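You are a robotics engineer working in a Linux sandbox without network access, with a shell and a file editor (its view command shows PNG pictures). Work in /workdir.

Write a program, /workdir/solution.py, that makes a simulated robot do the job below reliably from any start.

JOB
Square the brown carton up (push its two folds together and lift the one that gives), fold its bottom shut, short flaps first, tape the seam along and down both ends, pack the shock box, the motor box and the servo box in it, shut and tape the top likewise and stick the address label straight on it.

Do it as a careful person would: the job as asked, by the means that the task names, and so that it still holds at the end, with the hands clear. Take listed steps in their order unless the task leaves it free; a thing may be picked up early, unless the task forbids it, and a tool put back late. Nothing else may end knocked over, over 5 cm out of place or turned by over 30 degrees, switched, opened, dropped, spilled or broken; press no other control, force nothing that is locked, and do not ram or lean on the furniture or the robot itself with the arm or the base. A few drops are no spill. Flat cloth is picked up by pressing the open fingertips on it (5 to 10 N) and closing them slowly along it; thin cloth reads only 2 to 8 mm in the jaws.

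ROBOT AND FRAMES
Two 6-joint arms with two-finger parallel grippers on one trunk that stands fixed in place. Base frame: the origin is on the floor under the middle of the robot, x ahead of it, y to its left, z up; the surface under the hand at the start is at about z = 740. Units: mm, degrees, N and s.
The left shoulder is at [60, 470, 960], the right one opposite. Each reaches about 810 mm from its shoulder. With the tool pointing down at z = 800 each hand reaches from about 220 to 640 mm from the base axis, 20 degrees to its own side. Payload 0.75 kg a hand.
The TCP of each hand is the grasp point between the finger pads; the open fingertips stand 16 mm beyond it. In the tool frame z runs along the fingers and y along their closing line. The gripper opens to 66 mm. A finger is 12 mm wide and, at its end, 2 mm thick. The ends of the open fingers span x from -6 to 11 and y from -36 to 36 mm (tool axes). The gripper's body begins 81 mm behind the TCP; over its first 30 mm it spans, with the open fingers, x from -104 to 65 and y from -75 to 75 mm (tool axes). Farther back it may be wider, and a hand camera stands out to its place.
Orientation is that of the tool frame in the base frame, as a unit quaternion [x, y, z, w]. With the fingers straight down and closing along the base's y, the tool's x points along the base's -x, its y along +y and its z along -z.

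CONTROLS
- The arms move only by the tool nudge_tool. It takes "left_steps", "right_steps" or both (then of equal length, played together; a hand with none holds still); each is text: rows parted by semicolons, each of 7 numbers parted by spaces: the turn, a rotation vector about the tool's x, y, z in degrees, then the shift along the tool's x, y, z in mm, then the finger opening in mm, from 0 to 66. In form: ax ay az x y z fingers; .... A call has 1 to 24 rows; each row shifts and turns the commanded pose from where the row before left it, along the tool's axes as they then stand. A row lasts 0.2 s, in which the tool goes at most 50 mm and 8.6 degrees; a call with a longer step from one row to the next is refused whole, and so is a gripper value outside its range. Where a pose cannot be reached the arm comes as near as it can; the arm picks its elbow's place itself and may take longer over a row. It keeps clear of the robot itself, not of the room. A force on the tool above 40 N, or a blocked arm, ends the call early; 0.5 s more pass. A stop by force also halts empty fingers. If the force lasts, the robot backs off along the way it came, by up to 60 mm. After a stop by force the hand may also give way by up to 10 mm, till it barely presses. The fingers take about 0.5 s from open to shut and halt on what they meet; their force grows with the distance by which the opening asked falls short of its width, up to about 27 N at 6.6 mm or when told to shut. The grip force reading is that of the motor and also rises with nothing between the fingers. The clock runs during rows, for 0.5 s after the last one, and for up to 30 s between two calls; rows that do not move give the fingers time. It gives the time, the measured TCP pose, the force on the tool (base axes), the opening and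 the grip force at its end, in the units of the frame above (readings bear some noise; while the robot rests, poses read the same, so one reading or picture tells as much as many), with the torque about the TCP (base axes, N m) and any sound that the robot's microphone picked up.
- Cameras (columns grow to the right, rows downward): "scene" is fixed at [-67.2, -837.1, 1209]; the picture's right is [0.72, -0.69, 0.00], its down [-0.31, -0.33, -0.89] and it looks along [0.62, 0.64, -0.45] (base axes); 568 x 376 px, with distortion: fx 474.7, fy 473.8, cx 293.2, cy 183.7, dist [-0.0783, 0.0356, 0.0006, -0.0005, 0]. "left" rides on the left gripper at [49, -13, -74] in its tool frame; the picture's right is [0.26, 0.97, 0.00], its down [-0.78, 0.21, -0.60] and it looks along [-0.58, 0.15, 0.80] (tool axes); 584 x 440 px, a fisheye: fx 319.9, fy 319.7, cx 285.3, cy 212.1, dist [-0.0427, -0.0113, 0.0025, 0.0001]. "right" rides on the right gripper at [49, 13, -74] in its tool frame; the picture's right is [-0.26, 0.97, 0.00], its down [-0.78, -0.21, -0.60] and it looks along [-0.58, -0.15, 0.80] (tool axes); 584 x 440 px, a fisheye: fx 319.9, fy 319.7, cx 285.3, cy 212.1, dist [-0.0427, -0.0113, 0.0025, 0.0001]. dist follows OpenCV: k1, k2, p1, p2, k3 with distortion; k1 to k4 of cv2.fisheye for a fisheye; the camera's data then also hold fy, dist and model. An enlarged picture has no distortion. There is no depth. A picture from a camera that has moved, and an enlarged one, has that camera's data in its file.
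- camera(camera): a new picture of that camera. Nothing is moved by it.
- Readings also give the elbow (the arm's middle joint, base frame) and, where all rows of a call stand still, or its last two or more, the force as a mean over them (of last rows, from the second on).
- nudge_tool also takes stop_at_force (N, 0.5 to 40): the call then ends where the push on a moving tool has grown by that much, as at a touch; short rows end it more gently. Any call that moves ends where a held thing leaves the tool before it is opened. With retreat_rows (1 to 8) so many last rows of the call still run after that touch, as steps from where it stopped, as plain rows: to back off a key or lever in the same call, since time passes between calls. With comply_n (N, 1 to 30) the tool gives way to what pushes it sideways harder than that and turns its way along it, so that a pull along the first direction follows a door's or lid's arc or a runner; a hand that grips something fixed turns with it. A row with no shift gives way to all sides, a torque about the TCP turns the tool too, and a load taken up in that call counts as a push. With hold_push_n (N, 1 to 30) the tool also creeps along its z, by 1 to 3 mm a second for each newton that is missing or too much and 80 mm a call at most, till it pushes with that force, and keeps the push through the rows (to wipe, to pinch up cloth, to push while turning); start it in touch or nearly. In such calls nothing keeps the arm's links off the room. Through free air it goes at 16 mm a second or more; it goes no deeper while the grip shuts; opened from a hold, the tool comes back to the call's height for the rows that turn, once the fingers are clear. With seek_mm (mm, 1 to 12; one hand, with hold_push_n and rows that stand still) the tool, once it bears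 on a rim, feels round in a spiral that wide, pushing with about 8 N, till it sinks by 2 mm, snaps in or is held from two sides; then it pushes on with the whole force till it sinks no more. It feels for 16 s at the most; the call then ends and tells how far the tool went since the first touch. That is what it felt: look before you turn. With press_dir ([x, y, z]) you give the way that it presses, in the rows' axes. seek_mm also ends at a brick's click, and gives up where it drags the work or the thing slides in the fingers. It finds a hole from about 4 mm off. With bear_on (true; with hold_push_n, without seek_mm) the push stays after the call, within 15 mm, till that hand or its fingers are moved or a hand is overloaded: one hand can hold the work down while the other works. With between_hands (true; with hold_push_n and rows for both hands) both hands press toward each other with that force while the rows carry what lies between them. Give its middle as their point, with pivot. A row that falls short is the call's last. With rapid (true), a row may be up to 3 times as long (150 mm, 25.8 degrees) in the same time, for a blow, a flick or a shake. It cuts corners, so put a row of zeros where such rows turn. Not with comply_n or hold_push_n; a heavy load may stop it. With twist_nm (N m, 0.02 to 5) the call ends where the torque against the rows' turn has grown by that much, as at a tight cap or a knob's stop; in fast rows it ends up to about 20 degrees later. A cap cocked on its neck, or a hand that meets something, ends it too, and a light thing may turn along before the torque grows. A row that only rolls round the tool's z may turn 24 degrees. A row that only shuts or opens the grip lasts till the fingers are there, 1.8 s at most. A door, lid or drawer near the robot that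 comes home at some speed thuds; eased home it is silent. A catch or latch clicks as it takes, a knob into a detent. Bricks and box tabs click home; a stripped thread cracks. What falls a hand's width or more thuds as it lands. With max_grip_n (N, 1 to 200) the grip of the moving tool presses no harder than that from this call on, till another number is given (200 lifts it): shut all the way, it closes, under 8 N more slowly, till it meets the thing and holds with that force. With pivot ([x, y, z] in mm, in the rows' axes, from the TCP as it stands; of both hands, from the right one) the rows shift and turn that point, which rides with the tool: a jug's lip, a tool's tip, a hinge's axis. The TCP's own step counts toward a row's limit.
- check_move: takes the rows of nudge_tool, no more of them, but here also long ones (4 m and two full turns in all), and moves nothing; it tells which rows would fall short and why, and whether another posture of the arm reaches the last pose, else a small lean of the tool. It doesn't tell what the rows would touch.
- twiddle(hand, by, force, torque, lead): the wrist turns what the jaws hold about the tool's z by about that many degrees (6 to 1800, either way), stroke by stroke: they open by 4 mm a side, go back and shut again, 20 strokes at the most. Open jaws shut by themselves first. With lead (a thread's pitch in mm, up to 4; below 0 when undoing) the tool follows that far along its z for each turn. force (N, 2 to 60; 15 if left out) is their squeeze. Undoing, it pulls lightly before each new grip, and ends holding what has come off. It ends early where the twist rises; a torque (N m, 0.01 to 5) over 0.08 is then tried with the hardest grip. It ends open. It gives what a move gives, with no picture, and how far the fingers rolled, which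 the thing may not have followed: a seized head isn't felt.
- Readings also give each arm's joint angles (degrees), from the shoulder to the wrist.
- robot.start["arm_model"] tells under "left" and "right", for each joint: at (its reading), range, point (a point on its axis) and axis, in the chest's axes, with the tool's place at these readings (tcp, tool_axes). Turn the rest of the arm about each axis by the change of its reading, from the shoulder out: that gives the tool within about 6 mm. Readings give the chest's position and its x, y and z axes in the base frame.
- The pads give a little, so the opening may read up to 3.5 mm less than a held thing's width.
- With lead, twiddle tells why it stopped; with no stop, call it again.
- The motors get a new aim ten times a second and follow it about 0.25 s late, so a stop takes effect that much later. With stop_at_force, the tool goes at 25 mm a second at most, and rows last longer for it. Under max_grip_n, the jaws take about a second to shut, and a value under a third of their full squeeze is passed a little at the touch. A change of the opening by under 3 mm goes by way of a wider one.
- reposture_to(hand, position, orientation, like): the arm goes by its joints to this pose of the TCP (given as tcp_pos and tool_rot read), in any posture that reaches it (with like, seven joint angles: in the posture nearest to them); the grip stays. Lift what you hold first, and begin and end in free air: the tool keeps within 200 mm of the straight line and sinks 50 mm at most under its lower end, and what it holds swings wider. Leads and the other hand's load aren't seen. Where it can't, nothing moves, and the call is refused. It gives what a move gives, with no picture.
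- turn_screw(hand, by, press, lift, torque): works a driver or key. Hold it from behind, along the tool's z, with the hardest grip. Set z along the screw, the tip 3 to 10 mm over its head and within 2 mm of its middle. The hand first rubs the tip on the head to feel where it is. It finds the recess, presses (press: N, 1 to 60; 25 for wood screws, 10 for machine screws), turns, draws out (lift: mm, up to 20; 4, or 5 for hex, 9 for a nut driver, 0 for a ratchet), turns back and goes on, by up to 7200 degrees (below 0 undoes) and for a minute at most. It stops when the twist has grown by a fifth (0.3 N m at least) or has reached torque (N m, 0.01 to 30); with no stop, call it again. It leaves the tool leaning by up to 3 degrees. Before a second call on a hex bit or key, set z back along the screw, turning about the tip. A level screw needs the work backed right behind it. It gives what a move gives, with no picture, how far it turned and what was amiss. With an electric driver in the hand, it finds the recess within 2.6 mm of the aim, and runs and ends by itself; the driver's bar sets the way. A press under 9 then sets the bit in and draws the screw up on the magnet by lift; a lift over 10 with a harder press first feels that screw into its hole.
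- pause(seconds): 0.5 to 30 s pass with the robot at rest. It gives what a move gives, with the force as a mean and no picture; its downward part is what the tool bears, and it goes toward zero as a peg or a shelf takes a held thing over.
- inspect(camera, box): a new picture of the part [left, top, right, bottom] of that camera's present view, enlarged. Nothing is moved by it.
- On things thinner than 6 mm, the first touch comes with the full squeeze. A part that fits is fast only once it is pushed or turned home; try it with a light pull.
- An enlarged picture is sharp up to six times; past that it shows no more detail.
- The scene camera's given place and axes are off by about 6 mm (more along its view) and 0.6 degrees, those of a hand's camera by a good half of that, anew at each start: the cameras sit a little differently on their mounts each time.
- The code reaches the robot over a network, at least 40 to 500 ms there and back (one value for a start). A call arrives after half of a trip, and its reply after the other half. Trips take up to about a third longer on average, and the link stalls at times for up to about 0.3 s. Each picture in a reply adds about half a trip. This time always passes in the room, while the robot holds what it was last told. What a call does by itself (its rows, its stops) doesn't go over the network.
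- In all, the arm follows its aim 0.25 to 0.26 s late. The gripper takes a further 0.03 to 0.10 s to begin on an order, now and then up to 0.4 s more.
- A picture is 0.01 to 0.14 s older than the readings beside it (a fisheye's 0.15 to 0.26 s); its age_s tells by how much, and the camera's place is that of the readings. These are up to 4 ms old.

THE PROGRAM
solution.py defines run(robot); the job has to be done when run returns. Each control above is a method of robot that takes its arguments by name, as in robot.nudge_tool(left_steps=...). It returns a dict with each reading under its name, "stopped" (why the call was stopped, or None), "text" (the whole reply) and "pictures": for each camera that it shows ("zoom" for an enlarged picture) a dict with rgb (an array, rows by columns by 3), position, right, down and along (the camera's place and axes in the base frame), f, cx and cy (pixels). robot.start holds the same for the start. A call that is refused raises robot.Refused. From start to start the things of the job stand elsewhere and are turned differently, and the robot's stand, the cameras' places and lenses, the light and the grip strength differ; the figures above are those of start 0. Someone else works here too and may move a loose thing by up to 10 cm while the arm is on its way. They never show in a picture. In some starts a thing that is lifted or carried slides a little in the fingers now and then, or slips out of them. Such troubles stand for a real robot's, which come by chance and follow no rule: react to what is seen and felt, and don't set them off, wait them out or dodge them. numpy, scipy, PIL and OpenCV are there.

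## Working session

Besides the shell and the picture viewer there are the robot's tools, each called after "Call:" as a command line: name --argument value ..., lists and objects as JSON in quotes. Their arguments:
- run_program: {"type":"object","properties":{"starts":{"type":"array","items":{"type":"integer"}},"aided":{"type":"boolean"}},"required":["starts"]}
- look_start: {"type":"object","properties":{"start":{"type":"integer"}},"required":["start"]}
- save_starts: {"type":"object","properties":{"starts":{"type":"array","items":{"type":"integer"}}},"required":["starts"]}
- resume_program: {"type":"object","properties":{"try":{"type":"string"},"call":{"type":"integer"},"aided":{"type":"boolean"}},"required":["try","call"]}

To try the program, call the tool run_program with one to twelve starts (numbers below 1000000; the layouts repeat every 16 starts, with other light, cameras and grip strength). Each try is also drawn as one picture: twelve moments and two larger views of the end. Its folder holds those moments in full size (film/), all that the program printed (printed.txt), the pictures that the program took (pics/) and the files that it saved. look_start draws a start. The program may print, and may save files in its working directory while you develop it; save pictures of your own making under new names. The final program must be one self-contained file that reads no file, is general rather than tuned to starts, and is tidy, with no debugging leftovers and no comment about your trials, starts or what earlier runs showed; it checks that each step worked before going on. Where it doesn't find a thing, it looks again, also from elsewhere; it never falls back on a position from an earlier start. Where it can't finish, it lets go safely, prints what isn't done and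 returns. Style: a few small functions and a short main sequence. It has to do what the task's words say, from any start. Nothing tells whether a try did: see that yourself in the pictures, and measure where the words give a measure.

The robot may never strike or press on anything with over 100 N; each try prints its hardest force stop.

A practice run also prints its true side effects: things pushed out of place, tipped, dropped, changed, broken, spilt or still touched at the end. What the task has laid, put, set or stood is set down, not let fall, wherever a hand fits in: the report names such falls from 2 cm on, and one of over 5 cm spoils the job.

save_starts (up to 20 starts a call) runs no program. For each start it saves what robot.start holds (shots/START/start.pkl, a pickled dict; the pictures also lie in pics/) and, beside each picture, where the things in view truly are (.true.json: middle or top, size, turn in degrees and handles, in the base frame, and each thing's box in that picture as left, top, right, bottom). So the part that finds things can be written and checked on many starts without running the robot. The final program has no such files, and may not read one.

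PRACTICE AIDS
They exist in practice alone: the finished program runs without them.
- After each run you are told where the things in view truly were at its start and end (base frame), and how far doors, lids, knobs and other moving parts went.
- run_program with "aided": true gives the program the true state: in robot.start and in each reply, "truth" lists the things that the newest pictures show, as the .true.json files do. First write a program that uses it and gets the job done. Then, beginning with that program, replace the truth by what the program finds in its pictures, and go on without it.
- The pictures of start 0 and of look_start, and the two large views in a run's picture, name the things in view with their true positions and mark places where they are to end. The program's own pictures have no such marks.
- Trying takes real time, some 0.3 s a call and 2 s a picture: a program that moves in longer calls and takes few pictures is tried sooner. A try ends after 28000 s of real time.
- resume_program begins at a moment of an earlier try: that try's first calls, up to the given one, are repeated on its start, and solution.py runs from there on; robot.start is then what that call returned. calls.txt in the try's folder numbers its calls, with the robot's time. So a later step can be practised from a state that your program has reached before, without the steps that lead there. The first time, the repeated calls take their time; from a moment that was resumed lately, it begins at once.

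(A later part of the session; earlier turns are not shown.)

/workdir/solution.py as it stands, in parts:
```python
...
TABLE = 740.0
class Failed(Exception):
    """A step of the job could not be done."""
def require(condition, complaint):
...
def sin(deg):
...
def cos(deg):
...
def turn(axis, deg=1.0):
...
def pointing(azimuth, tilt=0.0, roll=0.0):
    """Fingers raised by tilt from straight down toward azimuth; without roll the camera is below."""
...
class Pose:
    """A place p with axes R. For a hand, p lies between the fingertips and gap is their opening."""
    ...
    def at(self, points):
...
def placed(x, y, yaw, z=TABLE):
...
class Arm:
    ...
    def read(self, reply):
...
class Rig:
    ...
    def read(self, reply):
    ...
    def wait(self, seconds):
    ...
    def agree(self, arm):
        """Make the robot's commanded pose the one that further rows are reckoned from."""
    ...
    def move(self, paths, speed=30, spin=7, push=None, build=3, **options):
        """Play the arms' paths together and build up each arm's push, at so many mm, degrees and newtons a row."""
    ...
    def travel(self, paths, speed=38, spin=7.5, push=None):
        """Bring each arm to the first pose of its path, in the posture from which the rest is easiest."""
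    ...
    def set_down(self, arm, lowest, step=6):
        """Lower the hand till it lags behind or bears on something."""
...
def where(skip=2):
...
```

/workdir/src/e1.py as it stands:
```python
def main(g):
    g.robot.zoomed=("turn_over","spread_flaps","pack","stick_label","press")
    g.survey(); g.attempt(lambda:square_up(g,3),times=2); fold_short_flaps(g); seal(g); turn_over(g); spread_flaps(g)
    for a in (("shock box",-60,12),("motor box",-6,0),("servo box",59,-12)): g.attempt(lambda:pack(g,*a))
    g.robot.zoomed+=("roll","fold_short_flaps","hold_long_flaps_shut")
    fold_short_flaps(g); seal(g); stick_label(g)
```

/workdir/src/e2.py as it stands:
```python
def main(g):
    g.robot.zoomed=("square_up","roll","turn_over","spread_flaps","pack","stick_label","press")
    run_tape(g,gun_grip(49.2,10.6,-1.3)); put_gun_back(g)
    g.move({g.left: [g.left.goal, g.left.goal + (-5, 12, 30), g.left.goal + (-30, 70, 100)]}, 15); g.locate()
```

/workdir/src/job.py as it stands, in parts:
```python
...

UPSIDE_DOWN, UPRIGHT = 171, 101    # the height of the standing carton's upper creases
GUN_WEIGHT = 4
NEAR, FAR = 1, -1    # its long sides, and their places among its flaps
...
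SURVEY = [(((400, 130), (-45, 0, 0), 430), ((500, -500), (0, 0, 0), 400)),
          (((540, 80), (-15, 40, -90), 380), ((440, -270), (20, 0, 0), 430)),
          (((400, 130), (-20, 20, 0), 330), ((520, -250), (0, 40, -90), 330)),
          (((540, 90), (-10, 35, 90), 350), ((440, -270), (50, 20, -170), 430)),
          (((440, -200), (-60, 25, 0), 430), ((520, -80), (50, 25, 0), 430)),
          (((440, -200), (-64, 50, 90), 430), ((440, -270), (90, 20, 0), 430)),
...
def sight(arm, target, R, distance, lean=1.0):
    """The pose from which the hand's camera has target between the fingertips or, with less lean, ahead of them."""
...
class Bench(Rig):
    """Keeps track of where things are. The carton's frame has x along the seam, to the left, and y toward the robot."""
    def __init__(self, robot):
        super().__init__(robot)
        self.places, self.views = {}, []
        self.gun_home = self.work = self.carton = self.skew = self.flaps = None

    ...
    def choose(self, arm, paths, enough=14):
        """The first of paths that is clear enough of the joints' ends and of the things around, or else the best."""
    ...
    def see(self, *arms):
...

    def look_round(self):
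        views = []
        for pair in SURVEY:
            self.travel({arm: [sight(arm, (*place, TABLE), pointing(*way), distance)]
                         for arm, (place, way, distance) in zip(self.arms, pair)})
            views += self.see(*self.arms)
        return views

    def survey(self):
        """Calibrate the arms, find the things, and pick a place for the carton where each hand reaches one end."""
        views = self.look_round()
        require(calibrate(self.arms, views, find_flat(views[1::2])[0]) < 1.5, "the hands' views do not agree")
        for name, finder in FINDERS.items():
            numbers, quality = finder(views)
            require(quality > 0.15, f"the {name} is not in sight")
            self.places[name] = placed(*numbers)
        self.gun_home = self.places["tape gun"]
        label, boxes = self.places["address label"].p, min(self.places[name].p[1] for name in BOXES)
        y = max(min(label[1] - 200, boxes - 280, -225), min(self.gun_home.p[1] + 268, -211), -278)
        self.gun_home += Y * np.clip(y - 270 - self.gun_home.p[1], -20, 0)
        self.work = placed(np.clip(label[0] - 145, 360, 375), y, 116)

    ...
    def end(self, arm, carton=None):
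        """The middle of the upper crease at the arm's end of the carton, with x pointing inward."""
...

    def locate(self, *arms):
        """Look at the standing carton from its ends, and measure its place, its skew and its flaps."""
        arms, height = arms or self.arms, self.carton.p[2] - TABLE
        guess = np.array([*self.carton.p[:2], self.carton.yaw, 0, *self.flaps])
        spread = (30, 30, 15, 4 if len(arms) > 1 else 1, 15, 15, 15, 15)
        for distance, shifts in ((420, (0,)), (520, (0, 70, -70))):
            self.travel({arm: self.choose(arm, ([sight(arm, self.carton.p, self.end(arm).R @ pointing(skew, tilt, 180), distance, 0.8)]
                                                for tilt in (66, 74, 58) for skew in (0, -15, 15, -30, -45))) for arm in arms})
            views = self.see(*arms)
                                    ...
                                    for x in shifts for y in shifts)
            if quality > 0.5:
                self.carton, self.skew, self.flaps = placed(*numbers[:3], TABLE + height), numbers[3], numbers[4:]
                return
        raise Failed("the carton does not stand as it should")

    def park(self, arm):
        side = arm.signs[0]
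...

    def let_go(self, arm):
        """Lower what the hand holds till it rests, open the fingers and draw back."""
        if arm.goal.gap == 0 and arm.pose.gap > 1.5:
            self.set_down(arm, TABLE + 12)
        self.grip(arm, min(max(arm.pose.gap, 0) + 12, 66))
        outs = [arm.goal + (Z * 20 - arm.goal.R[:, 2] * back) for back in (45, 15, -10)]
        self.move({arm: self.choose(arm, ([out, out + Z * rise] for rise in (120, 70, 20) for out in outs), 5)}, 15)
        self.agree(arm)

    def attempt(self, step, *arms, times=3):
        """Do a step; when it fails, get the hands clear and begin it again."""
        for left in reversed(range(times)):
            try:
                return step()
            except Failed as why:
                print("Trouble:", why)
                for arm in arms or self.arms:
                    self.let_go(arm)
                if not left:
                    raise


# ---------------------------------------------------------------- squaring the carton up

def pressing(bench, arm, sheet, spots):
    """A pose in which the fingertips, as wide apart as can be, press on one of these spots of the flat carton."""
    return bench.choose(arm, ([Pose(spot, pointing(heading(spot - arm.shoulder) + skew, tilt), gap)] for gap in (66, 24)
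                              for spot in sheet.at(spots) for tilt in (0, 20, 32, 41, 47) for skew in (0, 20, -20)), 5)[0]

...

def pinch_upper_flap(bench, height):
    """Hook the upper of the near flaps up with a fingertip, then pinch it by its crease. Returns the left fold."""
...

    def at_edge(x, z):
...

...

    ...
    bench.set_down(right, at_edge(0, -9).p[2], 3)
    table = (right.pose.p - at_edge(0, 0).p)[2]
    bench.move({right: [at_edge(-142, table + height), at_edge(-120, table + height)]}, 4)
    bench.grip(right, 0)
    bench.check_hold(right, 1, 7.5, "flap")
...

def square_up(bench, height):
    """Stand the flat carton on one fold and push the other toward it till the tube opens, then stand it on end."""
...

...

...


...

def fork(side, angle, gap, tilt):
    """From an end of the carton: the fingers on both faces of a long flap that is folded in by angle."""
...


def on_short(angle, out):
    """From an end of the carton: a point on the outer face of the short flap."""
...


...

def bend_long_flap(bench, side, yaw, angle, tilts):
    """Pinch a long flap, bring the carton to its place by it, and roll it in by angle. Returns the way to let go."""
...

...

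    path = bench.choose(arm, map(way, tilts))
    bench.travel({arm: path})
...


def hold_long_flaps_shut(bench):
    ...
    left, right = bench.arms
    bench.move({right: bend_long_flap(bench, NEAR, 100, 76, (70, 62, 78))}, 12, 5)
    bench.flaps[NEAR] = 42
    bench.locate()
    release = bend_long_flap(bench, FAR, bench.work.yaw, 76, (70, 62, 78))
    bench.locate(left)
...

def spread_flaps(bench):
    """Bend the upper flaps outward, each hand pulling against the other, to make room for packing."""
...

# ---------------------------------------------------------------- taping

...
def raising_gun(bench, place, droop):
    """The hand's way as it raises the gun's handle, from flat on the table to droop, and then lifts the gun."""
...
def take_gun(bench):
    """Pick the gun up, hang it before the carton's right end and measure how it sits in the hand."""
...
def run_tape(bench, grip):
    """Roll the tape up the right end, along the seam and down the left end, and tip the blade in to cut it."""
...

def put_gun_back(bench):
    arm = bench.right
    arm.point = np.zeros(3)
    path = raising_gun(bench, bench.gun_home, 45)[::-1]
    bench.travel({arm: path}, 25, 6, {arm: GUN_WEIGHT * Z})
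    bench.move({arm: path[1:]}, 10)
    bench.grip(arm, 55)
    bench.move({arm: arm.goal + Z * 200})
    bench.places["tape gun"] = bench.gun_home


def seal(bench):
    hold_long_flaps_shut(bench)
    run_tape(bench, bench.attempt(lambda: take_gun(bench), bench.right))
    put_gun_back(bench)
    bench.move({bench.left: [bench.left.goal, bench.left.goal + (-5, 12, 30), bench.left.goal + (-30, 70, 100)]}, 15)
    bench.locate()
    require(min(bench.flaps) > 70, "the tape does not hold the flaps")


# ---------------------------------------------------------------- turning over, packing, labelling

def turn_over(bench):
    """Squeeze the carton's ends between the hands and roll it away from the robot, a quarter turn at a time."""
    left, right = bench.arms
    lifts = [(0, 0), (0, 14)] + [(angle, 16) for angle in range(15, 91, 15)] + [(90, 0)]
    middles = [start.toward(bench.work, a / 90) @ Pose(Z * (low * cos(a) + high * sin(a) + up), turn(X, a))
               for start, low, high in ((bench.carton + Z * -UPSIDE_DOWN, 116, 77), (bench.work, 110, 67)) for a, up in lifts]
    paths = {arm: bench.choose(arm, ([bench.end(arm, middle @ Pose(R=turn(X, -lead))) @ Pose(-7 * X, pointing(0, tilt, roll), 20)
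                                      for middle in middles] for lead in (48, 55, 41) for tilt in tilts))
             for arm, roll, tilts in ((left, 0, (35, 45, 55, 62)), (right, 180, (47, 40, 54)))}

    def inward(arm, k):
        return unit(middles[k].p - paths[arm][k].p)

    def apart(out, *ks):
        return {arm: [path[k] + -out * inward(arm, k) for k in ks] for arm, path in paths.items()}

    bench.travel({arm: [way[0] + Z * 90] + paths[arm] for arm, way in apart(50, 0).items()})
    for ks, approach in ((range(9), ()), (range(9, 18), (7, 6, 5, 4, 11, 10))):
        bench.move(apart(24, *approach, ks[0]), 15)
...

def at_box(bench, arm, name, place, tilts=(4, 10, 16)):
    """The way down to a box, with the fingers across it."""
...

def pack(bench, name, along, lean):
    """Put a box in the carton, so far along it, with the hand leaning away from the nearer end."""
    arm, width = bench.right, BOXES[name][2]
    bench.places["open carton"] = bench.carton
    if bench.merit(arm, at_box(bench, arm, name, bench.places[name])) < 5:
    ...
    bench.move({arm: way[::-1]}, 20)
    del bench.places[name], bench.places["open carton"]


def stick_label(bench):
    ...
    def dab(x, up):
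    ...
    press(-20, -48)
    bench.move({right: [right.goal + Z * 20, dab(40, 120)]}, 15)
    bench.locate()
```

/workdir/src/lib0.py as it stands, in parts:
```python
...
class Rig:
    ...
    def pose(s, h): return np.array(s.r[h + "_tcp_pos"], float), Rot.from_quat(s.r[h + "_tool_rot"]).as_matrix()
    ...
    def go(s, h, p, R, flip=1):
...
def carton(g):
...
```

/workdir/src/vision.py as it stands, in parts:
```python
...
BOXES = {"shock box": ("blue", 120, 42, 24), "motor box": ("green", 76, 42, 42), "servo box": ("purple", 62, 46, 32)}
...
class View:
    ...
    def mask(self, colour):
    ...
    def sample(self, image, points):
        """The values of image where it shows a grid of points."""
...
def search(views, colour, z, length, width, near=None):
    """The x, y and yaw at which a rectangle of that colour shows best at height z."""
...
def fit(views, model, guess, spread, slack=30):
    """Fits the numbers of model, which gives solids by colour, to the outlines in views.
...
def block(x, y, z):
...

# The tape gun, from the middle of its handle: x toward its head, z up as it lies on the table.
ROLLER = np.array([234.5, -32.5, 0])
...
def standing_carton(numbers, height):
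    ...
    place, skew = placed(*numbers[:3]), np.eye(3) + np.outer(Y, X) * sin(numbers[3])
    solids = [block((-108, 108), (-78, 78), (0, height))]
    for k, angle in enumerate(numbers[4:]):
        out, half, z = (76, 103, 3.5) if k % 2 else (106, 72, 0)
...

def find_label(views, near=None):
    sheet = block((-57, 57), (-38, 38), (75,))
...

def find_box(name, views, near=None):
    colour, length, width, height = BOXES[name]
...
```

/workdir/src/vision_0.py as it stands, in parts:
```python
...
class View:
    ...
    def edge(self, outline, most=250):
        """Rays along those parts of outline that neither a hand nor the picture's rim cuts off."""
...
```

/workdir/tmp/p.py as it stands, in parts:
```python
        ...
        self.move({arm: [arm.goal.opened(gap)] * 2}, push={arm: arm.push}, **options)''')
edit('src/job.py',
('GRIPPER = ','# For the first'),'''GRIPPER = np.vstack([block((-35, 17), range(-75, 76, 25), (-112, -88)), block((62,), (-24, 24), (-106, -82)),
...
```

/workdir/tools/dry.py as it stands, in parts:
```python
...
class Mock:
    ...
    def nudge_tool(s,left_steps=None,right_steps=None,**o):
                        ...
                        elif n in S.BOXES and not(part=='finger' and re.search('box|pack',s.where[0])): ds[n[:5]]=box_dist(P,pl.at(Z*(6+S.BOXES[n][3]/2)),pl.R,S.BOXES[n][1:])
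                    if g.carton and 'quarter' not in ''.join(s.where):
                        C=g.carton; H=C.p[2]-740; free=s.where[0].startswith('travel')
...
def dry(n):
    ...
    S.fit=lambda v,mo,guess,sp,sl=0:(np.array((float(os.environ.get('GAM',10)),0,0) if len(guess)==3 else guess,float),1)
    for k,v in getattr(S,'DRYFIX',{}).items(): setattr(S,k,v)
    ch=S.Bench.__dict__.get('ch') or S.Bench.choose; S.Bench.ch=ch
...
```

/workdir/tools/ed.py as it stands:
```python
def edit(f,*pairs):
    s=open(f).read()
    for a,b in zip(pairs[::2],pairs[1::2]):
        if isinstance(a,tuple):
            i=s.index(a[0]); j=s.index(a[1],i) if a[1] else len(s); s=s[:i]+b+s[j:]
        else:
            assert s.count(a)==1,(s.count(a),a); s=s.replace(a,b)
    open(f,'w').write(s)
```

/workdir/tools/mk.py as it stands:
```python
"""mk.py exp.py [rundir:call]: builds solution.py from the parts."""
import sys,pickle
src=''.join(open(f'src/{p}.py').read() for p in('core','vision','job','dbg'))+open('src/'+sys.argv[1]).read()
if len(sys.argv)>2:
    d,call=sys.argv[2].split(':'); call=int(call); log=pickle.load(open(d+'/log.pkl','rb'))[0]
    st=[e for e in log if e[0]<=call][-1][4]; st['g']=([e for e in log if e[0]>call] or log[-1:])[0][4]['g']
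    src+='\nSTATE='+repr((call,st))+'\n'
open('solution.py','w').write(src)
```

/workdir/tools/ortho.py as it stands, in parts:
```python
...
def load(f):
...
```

```bash
cd /workdir && cp src/job.py tmp/job_061.py && python3 - <<'E'
import sys; sys.path.insert(0,'tools')
from ed import edit
edit('src/vision.py',
'''    solids = [block((-108, 108), (-78, 78), (0, height))]
''','''    solids = [block((-108, 108), (-89, 89) if height == ON_ITS_SIDE else (-78, 78), (0, height))]
''',
'''# The tape gun, from the middle''','''# The height of the carton's upper creases after none, one and two quarter turns.
STANCES = UPSIDE_DOWN, ON_ITS_SIDE, UPRIGHT = 171, 156, 101
# The tape gun, from the middle''',
('def find_label','def find_box'),'''def find_label(views, near=None, height=75):
    sheet = block((-57, 57), (-38, 38), (height,))
    guess = search(views, "white", TABLE + height, 114, 76, near)
    return fit(views, lambda n: {"white": [placed(*n).at(sheet)]}, guess, (15, 15, 10), 12)


''')
edit('src/job.py',
'''UPSIDE_DOWN, UPRIGHT = 171, 101    # the height of the standing carton's upper creases
''','',
'''        self.places, self.views = {}, []
''','''        self.places, self.views, self.tried = {}, [], 0
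''',
('    def look_round','    def survey'),'''    def look_round(self):
        views = []
        for pair in SURVEY:
            self.travel({arm: [sight(arm, (*place, TABLE), pointing(*way), distance) + Y * (0, 30, -30, 15)[self.tried]]
                         for arm, (place, way, distance) in zip(self.arms, pair)})
            views += self.see(*self.arms)
        return views

''',
'''        arms, height = arms or self.arms, self.carton.p[2] - TABLE
''','''        arms, height = arms or self.arms, round(self.carton.p[2] - TABLE)
''',
'''    def park(self''','''    def amber(self, spots):
        """How strong the colour is at these spots, given from the carton's left end: 0.4 on card, twice that on tape."""
        view = self.views[0]
        return np.median(view.sample(view.strength, self.end(self.left).at(spots)[None]))

    def park(self''',
('    def let_go','# ---------------------------------------------------------------- squaring'),'''    def let_go(self, arm):
        """Lower what the hand holds till it rests, open the fingers and draw back."""
        with contextlib.suppress(Failed):
            if arm.goal.gap == 0 and arm.pose.gap > 1.5:
                self.set_down(arm, TABLE + 12)
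        with contextlib.suppress(Failed):
            self.grip(arm, min(max(arm.pose.gap, 0) + 12, 66), max_grip_n=200)
            outs = [arm.goal + (Z * 20 - arm.goal.R[:, 2] * back) for back in (45, 15, -10)]
            self.move({arm: self.choose(arm, ([out, out + Z * rise] for rise in (120, 70, 20) for out in outs), 5)}, 15)
        self.agree(arm)

    def attempt(self, step, *details):
        """Do a step; when it fails, get the hands clear, look again and begin it anew. Tells whether it got done."""
        arms = [arm for arm in self.arms if not arm.push.any()]
        for self.tried in range(4):
            try:
                if self.tried and self.carton:
                    self.locate(*arms)
                step(self, *details)
                return True
            except (Failed, self.robot.Refused) as why:
                print("Trouble:", why)
                for arm in arms:
                    self.let_go(arm)
        return False


''',
'def pinch_upper_flap(bench, height):','def pinch_upper_flap(bench):',
'''    table = (right.pose.p - at_edge(0, 0).p)[2]
    bench.move({right: [at_edge(-142, table + height), at_edge(-120, table + height)]}, 4)
''','''    height = (right.pose.p - at_edge(0, 0).p)[2] + (3, 6, 2, 12)[bench.tried]
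    bench.move({right: [at_edge(-142, height), at_edge(-120, height)]}, 4)
''',
'def square_up(bench, height):','def square_up(bench):',
'pinch_upper_flap(bench, height)','pinch_upper_flap(bench)',
('def fork','def on_short'),'''def fork(side, angle, gap, tilt, along):
    """From an end of the carton: the fingers on both faces of a long flap that is folded in by angle."""
    return Pose((0, 75 * side, 3.5), turn(X, angle * side)) @ Pose((along, 0, 52), pointing(0, tilt, 180), gap)


''',
('def bend_long_flap','    path = bench.choose(arm, map(way'),'''def bend_long_flap(bench, side, yaw, angle, tilts=(70, 62, 78), along=30):
    """Pinch a long flap, bring the carton to its place by it, and roll it in by angle. Returns the way to let go."""
    arm, start = bench.right, bench.flaps[side]
    placed_anew = placed(*bench.work.p[:2], yaw, bench.carton.p[2])
    here, there = bench.end(arm), bench.end(arm, placed_anew)

    def way(tilt):
        path = [here @ fork(side, start, (66 if start < 20 else 40) * part, tilt, along) for part in (1, 0.75, 0.5, 0.3, 0.15, 0, 0)]
        path += [here @ fork(side, start * part, 0, tilt, along) for part in (0.7, 0.35, 0)]
        path += [there @ fork(side, angle * part, 0, tilt, along) for part in (0, 0.25, 0.5, 0.75, 1, 0.8)]
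        path += [there @ fork(side, angle * 0.75, 18, tilt, along) @ Pose(-back * Z, gap=18) for back in (0, 68)]
        return [path[0] + (Z * up - path[0].R[:, 2] * 62) for up in (50, 0)] + path

''',
'NEAR, 100, 76, (70, 62, 78))','NEAR, 100, 76)',
'bench.work.yaw, 76, (70, 62, 78))','bench.work.yaw, 76)',
('def spread_flaps','# ---------------------------------------------------------------- taping'),'''def spread_short_flaps(bench):
    """Bend the short flaps outward, each hand pulling against the other, to make room for packing."""
    def hook(angle, out, gap, tilt, roll):
        return Pose(turn(Y, angle) @ Z * out, pointing(0, tilt, roll)) @ Pose(-np.sign(roll) * gap / 2 * Y, gap=gap)

    arc = (10, 150, 66), (22, 65, 66), (0, 58, 66), (-25, 55, 50), (-50, 54, 30), (-80, 53, 30), (-40, 54, 30), (-20, 110, 30)
    paths = {arm: bench.choose(arm, ([bench.end(arm) @ hook(*spot, tilt, roll) for spot in arc]
                                     for tilt in (45, 38, 55) for roll in (90, -90))) for arm in bench.arms}
    bench.travel(paths)
    bench.move({arm: path[1:6] for arm, path in paths.items()}, 9)
    bench.wait(7)
    bench.move({arm: path[6:] for arm, path in paths.items()}, 12)
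    bench.flaps[::2] = -44
    bench.locate()
    require(max(bench.flaps[::2]) < -20, "a short flap has sprung back")


def spread_far_flap(bench):
    """Bend the far flap outward with the left fingertips while the right hand holds the carton by the near one."""
    left, right = bench.arms
    release = bend_long_flap(bench, NEAR, bench.work.yaw, -22, (20, 28, 12), 160)
    arc = (15, 130), (28, 60), (2, 58), (0, 58), (-15, 58), (-30, 57), (-60, 55), (-85, 53), (-102, 52), (-45, 56), (-20, 130)
    path = bench.choose(left, ([bench.end(left) @ Pose((45, 75, 3.5) + turn(X, angle) @ Z * out, pointing(0, tilt, roll), 0)
                                for angle, out in arc] for tilt in (48, 40, 58, 66) for roll in (180, 0)))
    toward = bench.carton.R @ Y
    bench.travel({left: path})
    bench.move({left: path[1:3]}, 8)
    bench.move({left: path[3:6], right: right.goal}, 5, push={left: -5 * toward, right: 4 * toward - 4 * Z}, build=1.5)
    bench.move({left: path[6:9], right: right.goal}, 7, push={left: -2 * toward - 6 * Z, right: toward - 5 * Z}, build=1)
    bench.wait(7)
    bench.move({left: path[9:]}, 12)
    bench.move({right: release}, 12)
    bench.flaps[1::2] = -9, -55
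    bench.locate()
    require(bench.flaps[FAR] < -38, "the far flap has sprung back")


''',
('def put_gun_back','def at_box'),'''def put_gun_back(bench):
    arm = bench.right
    path = raising_gun(bench, bench.gun_home, 45)[::-1]
    bench.travel({arm: path}, 25, 6, {arm: GUN_WEIGHT * Z})
    bench.move({arm: path[1:]}, 10)
    bench.grip(arm, 55)
    bench.move({arm: arm.goal + Z * 200})
    bench.places["tape gun"] = bench.gun_home


def tape_seam(bench):
    """Tape the seam that the left hand holds shut, and lay the gun back, however the taping went."""
    arm = bench.right
    try:
        grip = take_gun(bench)
        run_tape(bench, grip)
    except Failed:
        bench.move({arm: arm.goal + Z * 110}, 10, push={arm: GUN_WEIGHT * Z})
        raise
    finally:
        arm.point = np.zeros(3)
        if arm.goal.gap == 0 and arm.pose.gap > 12:
            put_gun_back(bench)


def check_tape(bench):
    arm = bench.left
    bench.move({arm: [arm.goal, arm.goal + (-5, 12, 30), arm.goal + (-30, 70, 100)]}, 15)
    bench.locate()
    require(bench.amber(block(range(10, 200, 10), (-10, 0, 10), (8,))) > 0.55, "no tape shows on the seam")
    require(bench.amber(block((-5,), (-10, 0, 10), range(-35, 0, 5))) > 0.5, "no tape shows on the left end")


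# ---------------------------------------------------------------- turning over, packing, labelling

def roll_quarter(bench, near, low, high):
    """Squeeze the carton's ends and roll it away from the robot: the left fingertips are its pivot, the right ones turn it.

    The hands take it so much nearer than its middle, at the height low, which becomes high. The right fingers keep
    spreading, so that both bear on the card."""
    left, right = bench.arms
    start = bench.carton @ Pose((0, near, TABLE - bench.carton.p[2]))
    lifts = [(0, 0, gap) for gap in (0, 0, 0, 0, 8, 16, 24, 28)] + [(0, 14, 32)]
    lifts += [(angle, 16, 32 + angle / 3) for angle in range(15, 91, 15)] + [(90, 0, 66)]
    middles = [start.toward(bench.work, a / 90) @ Pose(Z * (low * cos(a) + high * sin(a) + up), gap=gap) for a, up, gap in lifts]
    paths = {left: bench.choose(left, ([bench.end(left, middle) @ Pose((-7, 0, -3), pointing(0, tilt, roll), 0) for middle in middles]
                                       for tilt in (45, 55, 62, 35) for roll in (180, 0))),
             right: bench.choose(right, ([bench.end(right, middle) @ Pose(-7 * X, turn(X, lift[0] - lead) @ pointing(0, tilt, 180), middle.gap)
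                                          for middle, lift in zip(middles, lifts)] for lead in (48, 55, 41) for tilt in (47, 40, 54)))}
    inward = {arm: bench.end(arm).R @ X for arm in paths}

    def apart(k, out, up):
        return {arm: [path[k] + (Z * up - out * inward[arm])] for arm, path in paths.items()}

    bench.travel({arm: way + paths[arm] for arm, way in apart(0, 50, 210 - low).items()})
    bench.move(apart(0, 24, 0), 15)
    bench.move(apart(0, 0, 0), 5)
    bench.move(paths, 8, 4, {arm: 9 * inward[arm] for arm in paths})
    bench.move({arm: [arm.goal] * 3 for arm in paths})
    bench.move(apart(-1, 22, 0), 12)
    bench.move(apart(-1, 45, 210 - high), 15)
    bench.carton = bench.work @ Pose((0, 30 * (near > 0), bench.carton.p[2] - TABLE))


def count_quarters(bench, expected):
    """Locate the carton, and tell how many quarter turns it has made from where the tape shows on its end."""
    for _ in range(3):
        bench.carton = placed(*bench.carton.p[:2], bench.carton.yaw, TABLE + STANCES[expected])
        bench.flaps[:] = 90 * (expected < 2)
        bench.locate()
        patch = block((-5,), (-10, 0, 10), range(45, 71, 5))
        shown = np.argmax([bench.amber(Pose(Z * (83 - STANCES[expected]), turn(X, -90 * k)).at(patch)) for k in range(3)])
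        if shown == expected:
            return shown
        expected = shown
    raise Failed("it does not show which way up the carton is")


def turn_over(bench):
    quarters = count_quarters(bench, 1) if bench.tried else 0
    for k, grip in enumerate([(9, 120, 87), (-27, 75, 62)][quarters:], quarters + 1):
        roll_quarter(bench, *grip)
        require(count_quarters(bench, k) == k, "the carton has not turned with the hands")


''',
('def pack','    bench.places["open carton"]'),'''def shows_inside(bench, name):
    """Whether a look into the carton shows that box."""
    arm = bench.right
    bench.travel({arm: [bench.carton @ Pose((0, 45, 150), pointing(-90, -12), 66)]})
    view, = bench.see(arm)
    floor = bench.carton.at(block(range(-90, 91, 10), range(-60, 61, 10), (-70,)))
    return view.sample(view.mask(BOXES[name][0]), floor[None]).sum() > 4


def pack(bench, name, along, lean):
    """Put a box in the carton, so far along it, with the hand leaning away from the nearer end."""
    arm, width = bench.right, BOXES[name][2]
    if bench.tried and shows_inside(bench, name):
        return
''',
'''    del bench.places[name], bench.places["open carton"]
''','''    require(shows_inside(bench, name), f"the {name} is not in the carton")
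    del bench.places[name], bench.places["open carton"]
''',
'''    bench.move({right: [right.goal + Z * 20, dab(40, 120)]}, 15)
    bench.locate()
''','''    bench.move({right: [right.goal + Z * 20, dab(40, 120)]}, 15)
    bench.locate()


# ---------------------------------------------------------------- the job

STEPS = [("find the things", Bench.survey),
         ("square the carton up", square_up),
         ("fold the bottom's short flaps", fold_short_flaps),
         ("fold the bottom's long flaps", hold_long_flaps_shut),
         ("tape the bottom", tape_seam),
         ("check the bottom's tape", check_tape),
         ("turn the carton over", turn_over),
         ("spread the top's short flaps", spread_short_flaps),
         ("spread the top's far flap", spread_far_flap),
         ("pack the shock box", pack, "shock box", -60, 12),
         ("pack the motor box", pack, "motor box", -6, 0),
         ("pack the servo box", pack, "servo box", 59, -12),
         ("fold the top's short flaps", fold_short_flaps),
         ("fold the top's long flaps", hold_long_flaps_shut),
         ("tape the top", tape_seam),
         ("check the top's tape", check_tape),
         ("stick the label on", stick_label)]


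def run(robot):
    bench = Bench(robot)
    for k, (_, *step) in enumerate(STEPS):
        if not bench.attempt(*step):
            bench.let_go(bench.left)
            print("Not done:", "; ".join(name for name, *_ in STEPS[k:]))
            return
    print("The carton is packed, taped and labelled.")
''')
open('src/e1.py','w').write('''def main(g):
    g.robot.zoomed=ZOOMED
    for name,*step in STEPS[FIRST:LAST]:
        if not g.attempt(*step): raise Failed(name)
''')
open('tools/mk.py','w').write('''"""mk.py first:last [zoomed,names] [run:start:call] [e2.py] : builds solution.py from the parts. TRIES env limits attempts."""
import sys,pickle,glob,os
A=sys.argv[1:]; a,b=A[0].split(':')
src=''.join(open(f'src/{p}.py').read() for p in('core','vision','job','dbg'))+open('src/'+next((x for x in A if x.endswith('.py')),'e1.py')).read()
src+=f"\\nFIRST,LAST,ZOOMED={a or 0},{b or 99},{tuple(next((x for x in A[1:] if ':' not in x and '.' not in x),'').split(','))}\\n"
if 'TRIES' in os.environ: src=src.replace('for self.tried in range(4)','for self.tried in range(%s)'%os.environ['TRIES'])
for x in A[1:]:
    if x.count(':')==2:
        r,s,call=map(int,x.split(':')); d=f'runs/{r:03}_start{s}'; log=pickle.load(open(d+'/log.pkl','rb'))[0]
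        st=[e for e in log if e[0]<=call][-1][4]; st['g']=([e for e in log if e[0]>call] or log[-1:])[0][4]['g']
        src+='\\nSTATE='+repr((call,st))+'\\n'
open('solution.py','w').write(src)
''')
E
python3 - <<'E'
import sys; sys.path.insert(0,'/workdir/tools')
from ed import edit
edit('/workdir/tools/dry.py',"    for k,v in getattr(S,'DRYFIX'","""    S.Bench.amber=lambda g,sp:-abs(S.STANCES.index(round(g.carton.p[2]-740))-sys._getframe(1).f_locals.get('k',0))
    S.View=lambda *a:type('V',(),dict(sample=lambda *a:np.ones(9),mask=lambda *a:0))()
    for k,v in getattr(S,'DRYFIX'""","g.carton and 'quarter' not in ''.join(s.where)","g.carton and not s.where[0].startswith('roll_quarter')")
E
cd /workdir; python3 tools/mk.py : && GAM=50 ONLY='quart|spread|inside|bend|label|press' python3 tools/dry.py | cut -c1-260
```

```text
0:W-267,1182s,470  1:W-225,1178s,462  2:W-225,1189s,471  3:W-278,1131s,446  4:W-225,1198s,472  5:W-262,1169s,459  6:W-211,1197s,470  7:W-230,1183s,469  8:W-225,1191s,472  9:W-211,1199s,470  10:W-225,1196s,473  11:W-270,1135s,447  12:W-261,1163s,459  13:W-253,1
roll_quarte:1082 turn_over:1103 911 | R/LIMIT=[ -4 39 66 30 125 84]@0,2,3,4,5,6,7,8,9,10,11,12,13,14,15;
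roll_quarte:1082 turn_over:1103 896 | R/LIMIT=[ -4 39 66 30 125 84]@0,2,3,4,5,7,8,10,12,13,14,15;
stick_label:1185 0 | L/merit=0:0 15:1;
roll_quarte:1077 turn_over:1103 896 | R/housing/gun=3@2,3,6,7,11,13; R/rail/gun=6:7 9:-1 11:6;
roll_quarte:1078 turn_over:1103 896 | R/housing/gun=7@2,3,6,11,13; R/rail/gun=9:1;
travel:291 locate:680 count_quart:1091 896 | R/LIMIT=[-14 29 71 36 124 83]@3,5,8,11,12,13,15;
roll_quarte:1081 turn_over:1103 896 | R/housing/gun=1@3,5,6,8,9,13;
travel:291 locate:680 count_quart:1091 841 | R/LIMIT=[-11 37 66 34 125 80]@3,5,8,12,13,15;
roll_quarte:1079 turn_over:1103 896 | R/housing/gun=6:7 9:7 11:8;
roll_quarte:1080 turn_over:1103 896 | R/housing/gun=6:7 9:7 11:8;
bend_long_f:881 hold_long_f:891 841 | R/rail/gun=9:0;
bend_long_flap:876 hold_long_flaps_shut:894 0 | R/merit=9:3;
bend_long_f:881 hold_long_f:894 841 | R/rail/gun=9:1;
travel:291 stick_label:1200 841 | L/JUMP=[51 31 83 77 1 30]@9;
pressing:730 pinch_upper_flap:755 0 | L/merit=15:0;
stick_label:1199 841 | L/LIMIT=[ 56 68 51 71 -37 33]@15;
```

```bash
cd /workdir && python3 - <<'E'
import sys; sys.path.insert(0,'tools')
from ed import edit
edit('src/job.py',
('    lifts = [(0, 0, gap)','    bench.carton = bench.work @ Pose((0, 30'),'''    moves = [(0, 210 - low, 50, 0), (0, 30, 30, 0), (0, 0, 22, 0)] + [(0, 0, 7, gap) for gap in (0, 0, 0, 0, 0, 8, 16, 24, 28)]
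    moves += [(angle, 16, 7, 32 + angle / 3) for angle in range(0, 91, 15)] + [(90, 0, 7, 66), (90, 3, 22, 66), (90, 75, 35, 66)]

    def beside(arm, angle, up, out):
        return bench.end(arm, start.toward(bench.work, angle / 90)) @ Pose((-out, 0, low * cos(angle) + high * sin(angle) + up))

    paths = {left: bench.choose(left, ([beside(left, *move) @ Pose(-3 * Z, pointing(0, tilt, roll), 0) for *move, _ in moves]
                                       for tilt in (45, 55, 62, 35) for roll in (180, 0))),
             right: bench.choose(right, ([beside(right, *move) @ Pose(R=turn(X, move[0] - lead) @ pointing(0, tilt, 180), gap=gap)
                                          for *move, gap in moves] for lead in (48, 55, 41) for tilt in (47, 40, 54)))}
    bench.travel(paths)
    bench.move({arm: path[1:3] for arm, path in paths.items()}, 15)
    bench.move({arm: path[3] for arm, path in paths.items()}, 5)
    bench.move({arm: path[4:-2] for arm, path in paths.items()}, 8, 4, {arm: bench.end(arm).R @ X * 9 for arm in paths})
    bench.move({arm: [arm.goal] * 3 + path[-2:] for arm, path in paths.items()}, 12)
''')
E
python3 tools/mk.py 0:12 && GAM=50 ONLY='quart|spread|inside' python3 tools/dry.py | cut -c1-260
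```

```text
0:W-267,816s,333  1:W-225,799s,323  2:W-225,817s,333  3:W-278,771s,311  4:W-225,819s,333  5:W-262,806s,324  6:W-211,823s,333  7:W-230,822s,334  8:W-225,820s,334  9:W-211,823s,333  10:W-225,818s,334  11:W-270,768s,310  12:W-261,795s,322  13:W-253,803s,324  14:W
roll_quarte:1075 turn_over:1099 896 | R/housing/gun=6@2,3,6,11,13; R/rail/gun=9:4;
roll_quarte:1076 turn_over:1099 896 | R/housing/gun=6@3,6,11,13; R/rail/gun=9:4;
roll_quarte:1077 turn_over:1099 896 | R/housing/gun=6:7 9:7 11:8;
roll_quarte:1078 turn_over:1099 896 | R/housing/gun=6:7 9:7 11:8;
```

```bash
cd /workdir && TRIES=2 python3 tools/mk.py 6: roll_quarter,spread_far_flap,pack,stick_label,press,fold_short_flaps,hold_long_flaps_shut,roll 61:9:172 && sed -n 168,176p runs/061_start9/calls.txt | cut -c1-120
```

```text
168 444.9 s nudge_tool
169 447.0 s nudge_tool
170 448.1 s pause
171 448.3 s camera
172 448.7 s camera
173 454.8 s nudge_tool
174 457.5 s nudge_tool
175 459.6 s nudge_tool
176 459.9 s inspect
```

Call:
resume_program --try "061_start9" --call 172 --aided true

```text
start 9: the program ran to its end; ended at 607 s after 90 calls; force stops 0; side effects: none; picture: runs/062_start9/film.png
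truly, at the start (base frame, mm): brown carton middle [398.0, -119.0, 742.0], turned -89.0 degrees; shock box middle [346.0, 209.0, 758.0], turned 100.0 degrees; brown carton inside top [353.0, -120.0, 818.0], turned -89.0 degrees; motor box middle [415.0, 282.0, 767.0], turned 100.0 degrees; servo box middle [435.0, 168.0, 762.0], turned 100.0 degrees; address label middle [581.0, 99.0, 815.0], turned -93.0 degrees; brown carton left bottom flap middle [312.0, -91.0, 748.0], turned to 0.0 degrees (shut 90.0, open 0.0); brown carton front bottom flap middle [309.0, -121.0, 742.0], turned to 0.0 degrees (shut 90.0, open 0.0); brown carton left wall middle [397.0, -89.0, 748.0], turned to 2.0 degrees (shut 90.0, open 0.0); spares board middle [386.0, 226.0, 743.0], turned 100.0 degrees; brown carton back bottom flap middle [312.0, -271.0, 751.0], turned to 0.0 degrees (shut 90.0, open 0.0); brown carton back wall middle [401.0, -269.0, 751.0], turned to 178.0 degrees (shut 90.0, open 0.0); brown carton left top flap middle [482.0, -88.0, 748.0], turned to 0.0 degrees (shut 90.0, open 0.0); brown carton front top flap middle [486.0, -118.0, 742.0], turned to 0.0 degrees (shut 90.0, open 0.0); brown carton back top flap middle [490.0, -267.0, 751.0], turned to 0.0 degrees (shut 90.0, open 0.0); label feeder middle [607.0, 98.0, 777.0], turned -93.0 degrees
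truly, at the end (base frame, mm): brown carton middle [382.0, -202.0, 895.0], turned -63.0 degrees; shock box middle [346.0, 209.0, 758.0], turned 100.0 degrees; motor box middle [415.0, 282.0, 767.0], turned 100.0 degrees; servo box middle [435.0, 168.0, 762.0], turned 100.0 degrees; address label middle [581.0, 99.0, 815.0], turned -93.0 degrees; brown carton front top flap middle [303.0, -242.0, 894.0], turned to 1.3 degrees (shut 90.0, open 0.0)
truly, parts that move: brown carton left bottom flap turns from 90 (shut) to 0 (open) degrees: 0 at the start, 0 to 158.4 on the way, 93.9 at the end; brown carton front bottom flap turns from 90 (shut) to 0 (open) degrees: 0 at the start, -2 to 90.4 on the way, 90.2 at the end; brown carton left wall turns from 90 (shut) to 0 (open) degrees: 2 at the start, 2 to 135 on the way, 87.4 at the end; brown carton back bottom flap turns from 90 (shut) to 0 (open) degrees: 0 at the start, -54.9 to 90.4 on the way, 90.1 at the end; brown carton back wall turns from 90 (shut) to 0 (open) degrees: 178 at the start, 45 to 178 on the way, 92.6 at the end; brown carton left top flap turns from 90 (shut) to 0 (open) degrees: 0 at the start, 0 to 1.1 on the way, 0.8 at the end; brown carton front top flap turns from 90 (shut) to 0 (open) degrees: 0 at the start, -2.2 to 2.6 on the way, 1.3 at the end; brown carton back top flap turns from 90 (shut) to 0 (open) degrees: 0 at the start, -0.4 to 4.2 on the way, 0.1 at the end
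```

```bash
cd /workdir && python3 tools/v.py 62:9 t && python3 tools/v.py 62:9 mz 172 230 5
```

```text
runs/062_start9 Trouble: the carton has not turned with the hands
Trouble: the carton has not turned with the hands
FAILED turn the carton over
191 fit locate:683 count_quarte:1087 [ 343.3 -231.8 116.8 -1.8 90. 90. 90. 90. ] q0.67 true [ 413. -187.] 117 @186
208 fit locate:683 count_quarte:1087 [ 369.4 -218.7 110.4 -6.5 14.9 -19. 23.2 -18. ] q0.43 true [ 418. -184.] 117 @208
212 fit locate:683 count_quarte:1087 [ 349.5 -228.8 121. 3.4 9.6 5. 22.2 3.8] q0.55 true [ 418. -184.] 117 @212
212 fit locate:683 count_quarte:1087 [ 349.3 -228.6 121. 3.4 9.7 5. 22.1 3.7] q0.55 true [ 418. -184.] 117 @212
212 fit locate:683 count_quarte:1087 [ 349.5 -228.8 121. 3.4 9.6 5. 22.2 3.8] q0.55 true [ 418. -184.] 117 @212
212 fit locate:683 count_quarte:1087 [ 349.3 -228.7 121. 3.5 9.7 5. 22.1 3.6] q0.55 true [ 418. -184.] 117 @212
212 fit locate:683 count_quarte:1087 [ 349.3 -228.6 121. 3.5 9.7 5. 22.1 3.7] q0.55 true [ 418. -184.] 117 @212
212 fit locate:683 count_quarte:1087 [ 349.3 -228.8 121. 3.4 9.7 5.1 22.2 3.6] q0.55 true [ 418. -184.] 117 @212
216 fit locate:683 count_quarte:1087 [ 347.6 -227.6 116.5 -2. 90. 90. 90. 90. ] q0.72 true [ 418. -184.] 117 @212
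216 FAIL require:19 turn_over:1100 ('the carton has not turned with the hands',)
226 fit locate:683 [ 347.7 -227.3 116.5 -1.1 90. 90. 90. 90. ] q0.70 true [ 418. -184.] 117 @212
230 fit locate:683 count_quarte:1087 [ 347.6 -227.4 116.5 -1.4 90. 90. 90. 90. ] q0.70 true [ 418. -184.] 117 @212
247 fit locate:683 count_quarte:1087 [ 372.9 -215.9 110.3 -5.6 15.3 -19.5 22.6 -12.6] q0.46 true [ 422. -181.] 117 @242
251 fit locate:683 count_quarte:1087 [ 353.3 -226.1 120.8 3.6 9.9 5.3 22.7 3.9] q0.53 true [ 422. -181.] 117 @251
251 fit locate:683 count_quarte:1087 [ 353.3 -226.4 120.8 3.5 9.8 5.5 22.8 3.8] q0.53 true [ 422. -181.] 117 @251
251 fit locate:683 count_quarte:1087 [ 353.2 -226.4 120.8 3.6 9.8 5.5 22.8 3.7] q0.53 true [ 422. -181.] 117 @251
255 fit locate:683 count_quarte:1087 [ 351.7 -225.5 116.6 -2.3 90. 90. 90. 90. ] q0.72 true [ 422. -181.] 117 @251
255 FAIL require:19 turn_over:1100 ('the carton has not turned with the hands',)
261 FAIL main:0 ('turn the carton over',)
174 456s travel:291 roll_quarter:1074 L[298 -70 994] e[-1.3 1.6 -3. ] a1 g0.0 f[-3 5 -1] R[ 433 -366 966] e[ 0.1 0.7 -0.2] a0 g0.2 f[0 0 2]
175 459s travel:291 roll_quarter:1074 L[287 -87 947] e[-0.5 0.7 -3.2] a0 g0.0 f[-2 6 -1] R[ 430 -360 950] e[ 0.6 1.6 -0.8] a0 g0.2 f[0 0 3]
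176 461s roll_quarter:1075 turn_over:1099 L[ 300 -112 857] e[-0.8 1.1 -2.5] a0 g0.0 f[-2 6 1] R[ 417 -335 860] e[1.4 2.9 0.2] a0 g0.2 f[ 0 -2 3]
179 463s roll_quarter:1076 turn_over:1099 L[ 307 -125 857] e[-1.8 2.2 -3.6] a1 g0.0 f[-3 8 0] R[ 410 -322 860] e[ 2.1 0.7 -1.2] a0 g0.2 f[ 5 -3 -4]
181 470s roll_quarter:1077 turn_over:1099 L[ 318 -118 897] e[ 0.7 -0.9 -5. ] a0 g0.0 f[-2 3 -2] R[ 418 -316 900] e[ 0.8 -3.3 0. ] a0 g50.7 f[ 0 -10 1]
183 474s roll_quarter:1077 turn_over:1099 L[ 326 -111 824] e[ 2.3 -1.2 -0.6] a0 g0.0 f[-4 8 2] R[ 424 -311 827] e[ 2.7 -3.8 0.9] a0 g65.4 f[ -3 -11 8]
185 478s roll_quarter:1078 turn_over:1099 L[314 -86 899] e[ 1.5 2.7 -7.4] a1 g0.0 f[ 1 -1 -4] R[ 436 -336 902] e[ 0.1 0. -1.7] a0 g66.1 f[ 0 0 -4]
187 484s travel:291 locate:680 L[ 328 -27 1064] e[ 1. -0.7 -1.8] a0 g66.1 f[ 5 -6 1] R[ 364 -451 1119] e[-0.3 1.5 -2.1] a0 g66.1 f[ 4 -3 0]
188 486s travel:291 locate:680 L[ 336 3 1119] e[ 1.6 0.5 -1.8] a0 g66.1 f[ 4 -4 0] R[ 364 -451 1119] e[-0.6 1.6 -2. ] a0 g66.1 f[ 4 -1 -1]
192 494s travel:291 roll_quarter:1074 L[300 -71 981] e[-0.9 1.5 -2.1] a0 g0.3 f[-4 6 -1] R[ 437 -357 950] e[ 0.7 0.8 -0.3] a0 g0.0 f[ 0 -2 2]
193 496s travel:291 roll_quarter:1074 L[298 -82 947] e[-0.4 1.1 -2.9] a1 g0.3 f[-2 6 0] R[ 437 -357 950] e[ 0.8 1. -0.9] a0 g0.0 f[-2 -1 1]
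194 499s roll_quarter:1075 turn_over:1099 L[ 311 -107 812] e[-0.8 1.2 -1.3] a0 g0.3 f[-3 5 1] R[ 424 -332 815] e[ 2.1 1.3 -0. ] a0 g0.0 f[ 1 -1 2]
196 501s roll_quarter:1076 turn_over:1099 L[ 317 -121 812] e[-1.5 1.8 -4.7] a1 g0.3 f[-3 8 0] R[ 417 -319 815] e[ 3. -0.1 -2.2] a0 g0.0 f[ 4 -3 -5]
198 507s roll_quarter:1077 turn_over:1099 L[ 322 -115 848] e[ 0.3 -0.3 -6.5] a0 g0.3 f[-2 4 -4] R[ 421 -314 851] e[ 0.9 -3. 0.5] a0 g51.9 f[ 1 -10 2]
200 511s roll_quarter:1077 turn_over:1099 L[ 326 -111 799] e[ 0.4 -3.3 1.4] a1 g0.3 f[-4 9 2] R[ 424 -311 802] e[ 3.6 -5.2 -0.3] a1 g65.9 f[ 2 -10 3]
202 515s roll_quarter:1078 turn_over:1099 L[314 -86 874] e[ 0.9 0.8 -6.5] a1 g0.3 f[ 2 -4 -3] R[ 436 -336 877] e[-0.4 1.9 -2.2] a0 g65.9 f[ 1 1 -4]
204 521s travel:291 locate:680 L[ 357 5 1049] e[ 0.8 -0.2 -3.3] a0 g65.8 f[ 5 -4 -1] R[ 449 -426 1064] e[-0.4 -0. -2.1] a0 g65.9 f[ 6 -1 0]
205 522s travel:291 locate:680 L[ 363 16 1064] e[ 0.5 -0.7 -2.5] a0 g65.8 f[ 5 -5 -1] R[ 449 -426 1064] e[-0.5 -0. -2. ] a0 g65.9 f[ 5 -2 -2]
209 526s travel:291 locate:680 L[ 360 86 1136] e[-0.6 0.2 -3.9] a0 g65.8 f[ 3 -4 1] R[ 334 -461 1174] e[-0.3 0.1 -1. ] a0 g65.9 f[ 3 -2 2]
213 531s travel:291 locate:680 L[ 318 -3 1119] e[-1.5 -1.7 -3.3] a1 g65.8 f[-3 4 0] R[ 326 -455 1119] e[-0.1 0.5 -1.6] a0 g65.9 f[ 1 -2 2]
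217 534s let_go:705 L[ 318 -3 1119] e[-0.5 -2.1 -2.8] a1 g65.8 f[-1 4 -1]
218 538s let_go:707 L[ 306 36 1277] e[ 0.7 0. -2.9] a0 g65.8 f[-3 3 -4]
220 540s let_go:705 R[ 326 -455 1119] e[-0.1 0.3 -2.3] a0 g65.9 f[0 0 1]
221 543s let_go:707 R[ 328 -446 1255] e[-0.9 2.2 -2.8] a0 g65.9 f[-3 2 -3]
223 546s travel:291 locate:680 L[ 334 0 1119] e[-0. 0.9 -1.2] a0 g65.8 f[0 0 1] R[ 366 -454 1119] e[-0.8 -1.6 -1. ] a0 g65.9 f[ 0 -1 1]
227 549s travel:291 locate:680 L[ 334 0 1119] e[ 0.2 0.8 -2.7] a0 g65.8 f[-1 1 0] R[ 366 -454 1119] e[-0.6 -1.8 -1.6] a0 g65.9 f[0 0 1]
10 pictures
```

View /workdir/tmp/m.jpg

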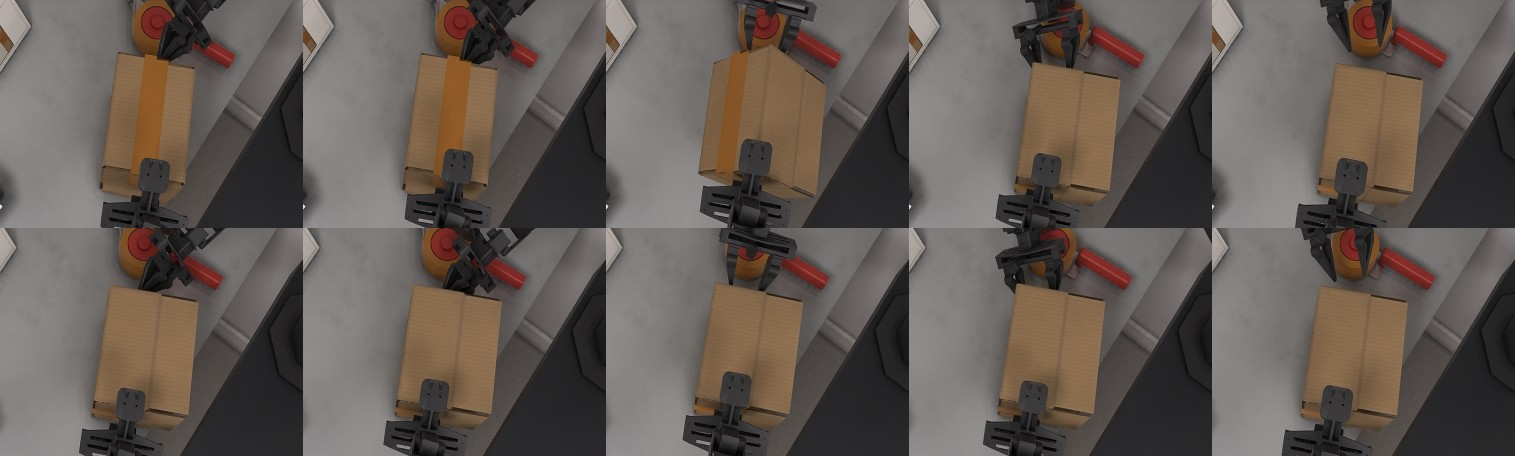

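```bash
cd /workdir && python3 - <<'E'
import sys; sys.path.insert(0,'tools')
from ed import edit
edit('src/job.py',
('def roll_quarter','def count_quarters'),'''def roll_quarter(bench, near, low, high):
    """Take the carton's ends between the fingertips, as on an axle, and tip it over its far edge.

    The axle lies so much nearer than the carton's middle, at the height low, which becomes high."""
    left, right = bench.arms
    start = bench.carton @ Pose((0, near, TABLE - bench.carton.p[2]))
    before, beyond = bench.work @ Pose(40 * Y), bench.work @ Pose(-20 * Y)
    moves = [(0, start, up, out) for up, out in [(210 - low, 50), (30, 30), (0, 22)] + [(0, 7)] * 5]
    moves += [(angle, start.toward(before, angle / 45), 2, 7) for angle in (15, 30, 45)]
    moves += [(58, before.toward(beyond, 0.5), -1, 7), (70, beyond, -1, 7)]
    moves += [(90, beyond, up, out) for up, out in ((-1, 7), (3, 22), (70, 35))]

    def beside(arm, angle, place, up, out):
        return bench.end(arm, place) @ Pose((-out, 0, low * cos(angle) + high * sin(angle) + up))

    paths = {left: bench.choose(left, ([beside(left, *move) @ Pose(R=pointing(0, tilt, roll), gap=0) for move in moves]
                                       for tilt in (45, 55, 62, 35) for roll in (180, 0))),
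             right: bench.choose(right, ([beside(right, *move) @ Pose(R=turn(X, move[0] - lead) @ pointing(0, tilt, 180), gap=0)
                                          for move in moves] for lead in (48, 55, 41) for tilt in (47, 40, 54)))}
    bench.travel(paths)
    bench.move({arm: path[1:3] for arm, path in paths.items()}, 15)
    bench.move({arm: path[3] for arm, path in paths.items()}, 5)
    bench.move({arm: path[4:-2] for arm, path in paths.items()}, 8, 4, {arm: bench.end(arm).R @ X * 7 for arm in paths})
    bench.move({arm: [arm.goal] * 3 + path[-2:] for arm, path in paths.items()}, 12)
    bench.carton = bench.work + Z * (bench.carton.p[2] - TABLE)


''','[(9, 120, 87), (-27, 75, 62)]','[(42, 110, 119), (6, 75, 94)]')
E
python3 tools/mk.py 0:9 && GAM=50 ONLY='quart|spread|inside' python3 tools/dry.py | cut -c1-260
```

```text
0:W-267,593s,233  1:W-225,597s,234  2:W-225,594s,233  3:W-278,604s,235  4:W-225,595s,233  5:W-262,603s,235  6:W-211,599s,233  7:W-230,600s,234  8:W-225,596s,234  9:W-211,597s,233  10:W-225,595s,234  11:W-270,603s,235  12:W-261,593s,233  13:W-253,604s,235  14:W
roll_quarte:1077 turn_over:1101 896 | R/housing/gun=6@2,3,6,11,13; R/rail/gun=9:4;
roll_quarte:1078 turn_over:1101 896 | R/housing/gun=6@3,6,11,13; R/rail/gun=9:4;
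roll_quarte:1079 turn_over:1101 896 | R/housing/gun=6:7; R/rail/gun=9:8;
```

```bash
cd /workdir && python3 - <<'E'
import sys; sys.path.insert(0,'tools')
from ed import edit
edit('src/job.py','def locate(self, *arms):','def locate(self, *arms, enough=0.5):','''            if quality > 0.5:
                self.carton,''','''            if quality > enough:
                self.carton,''','''(expected < 2)
        bench.locate()''','''(expected < 2)
        bench.locate(enough=0.3)''')
E
TRIES=1 python3 tools/mk.py 6: roll_quarter,spread_far_flap,pack,stick_label,press,fold_short_flaps,hold_long_flaps_shut,roll 61:9:172
```

```text
(no output)
```

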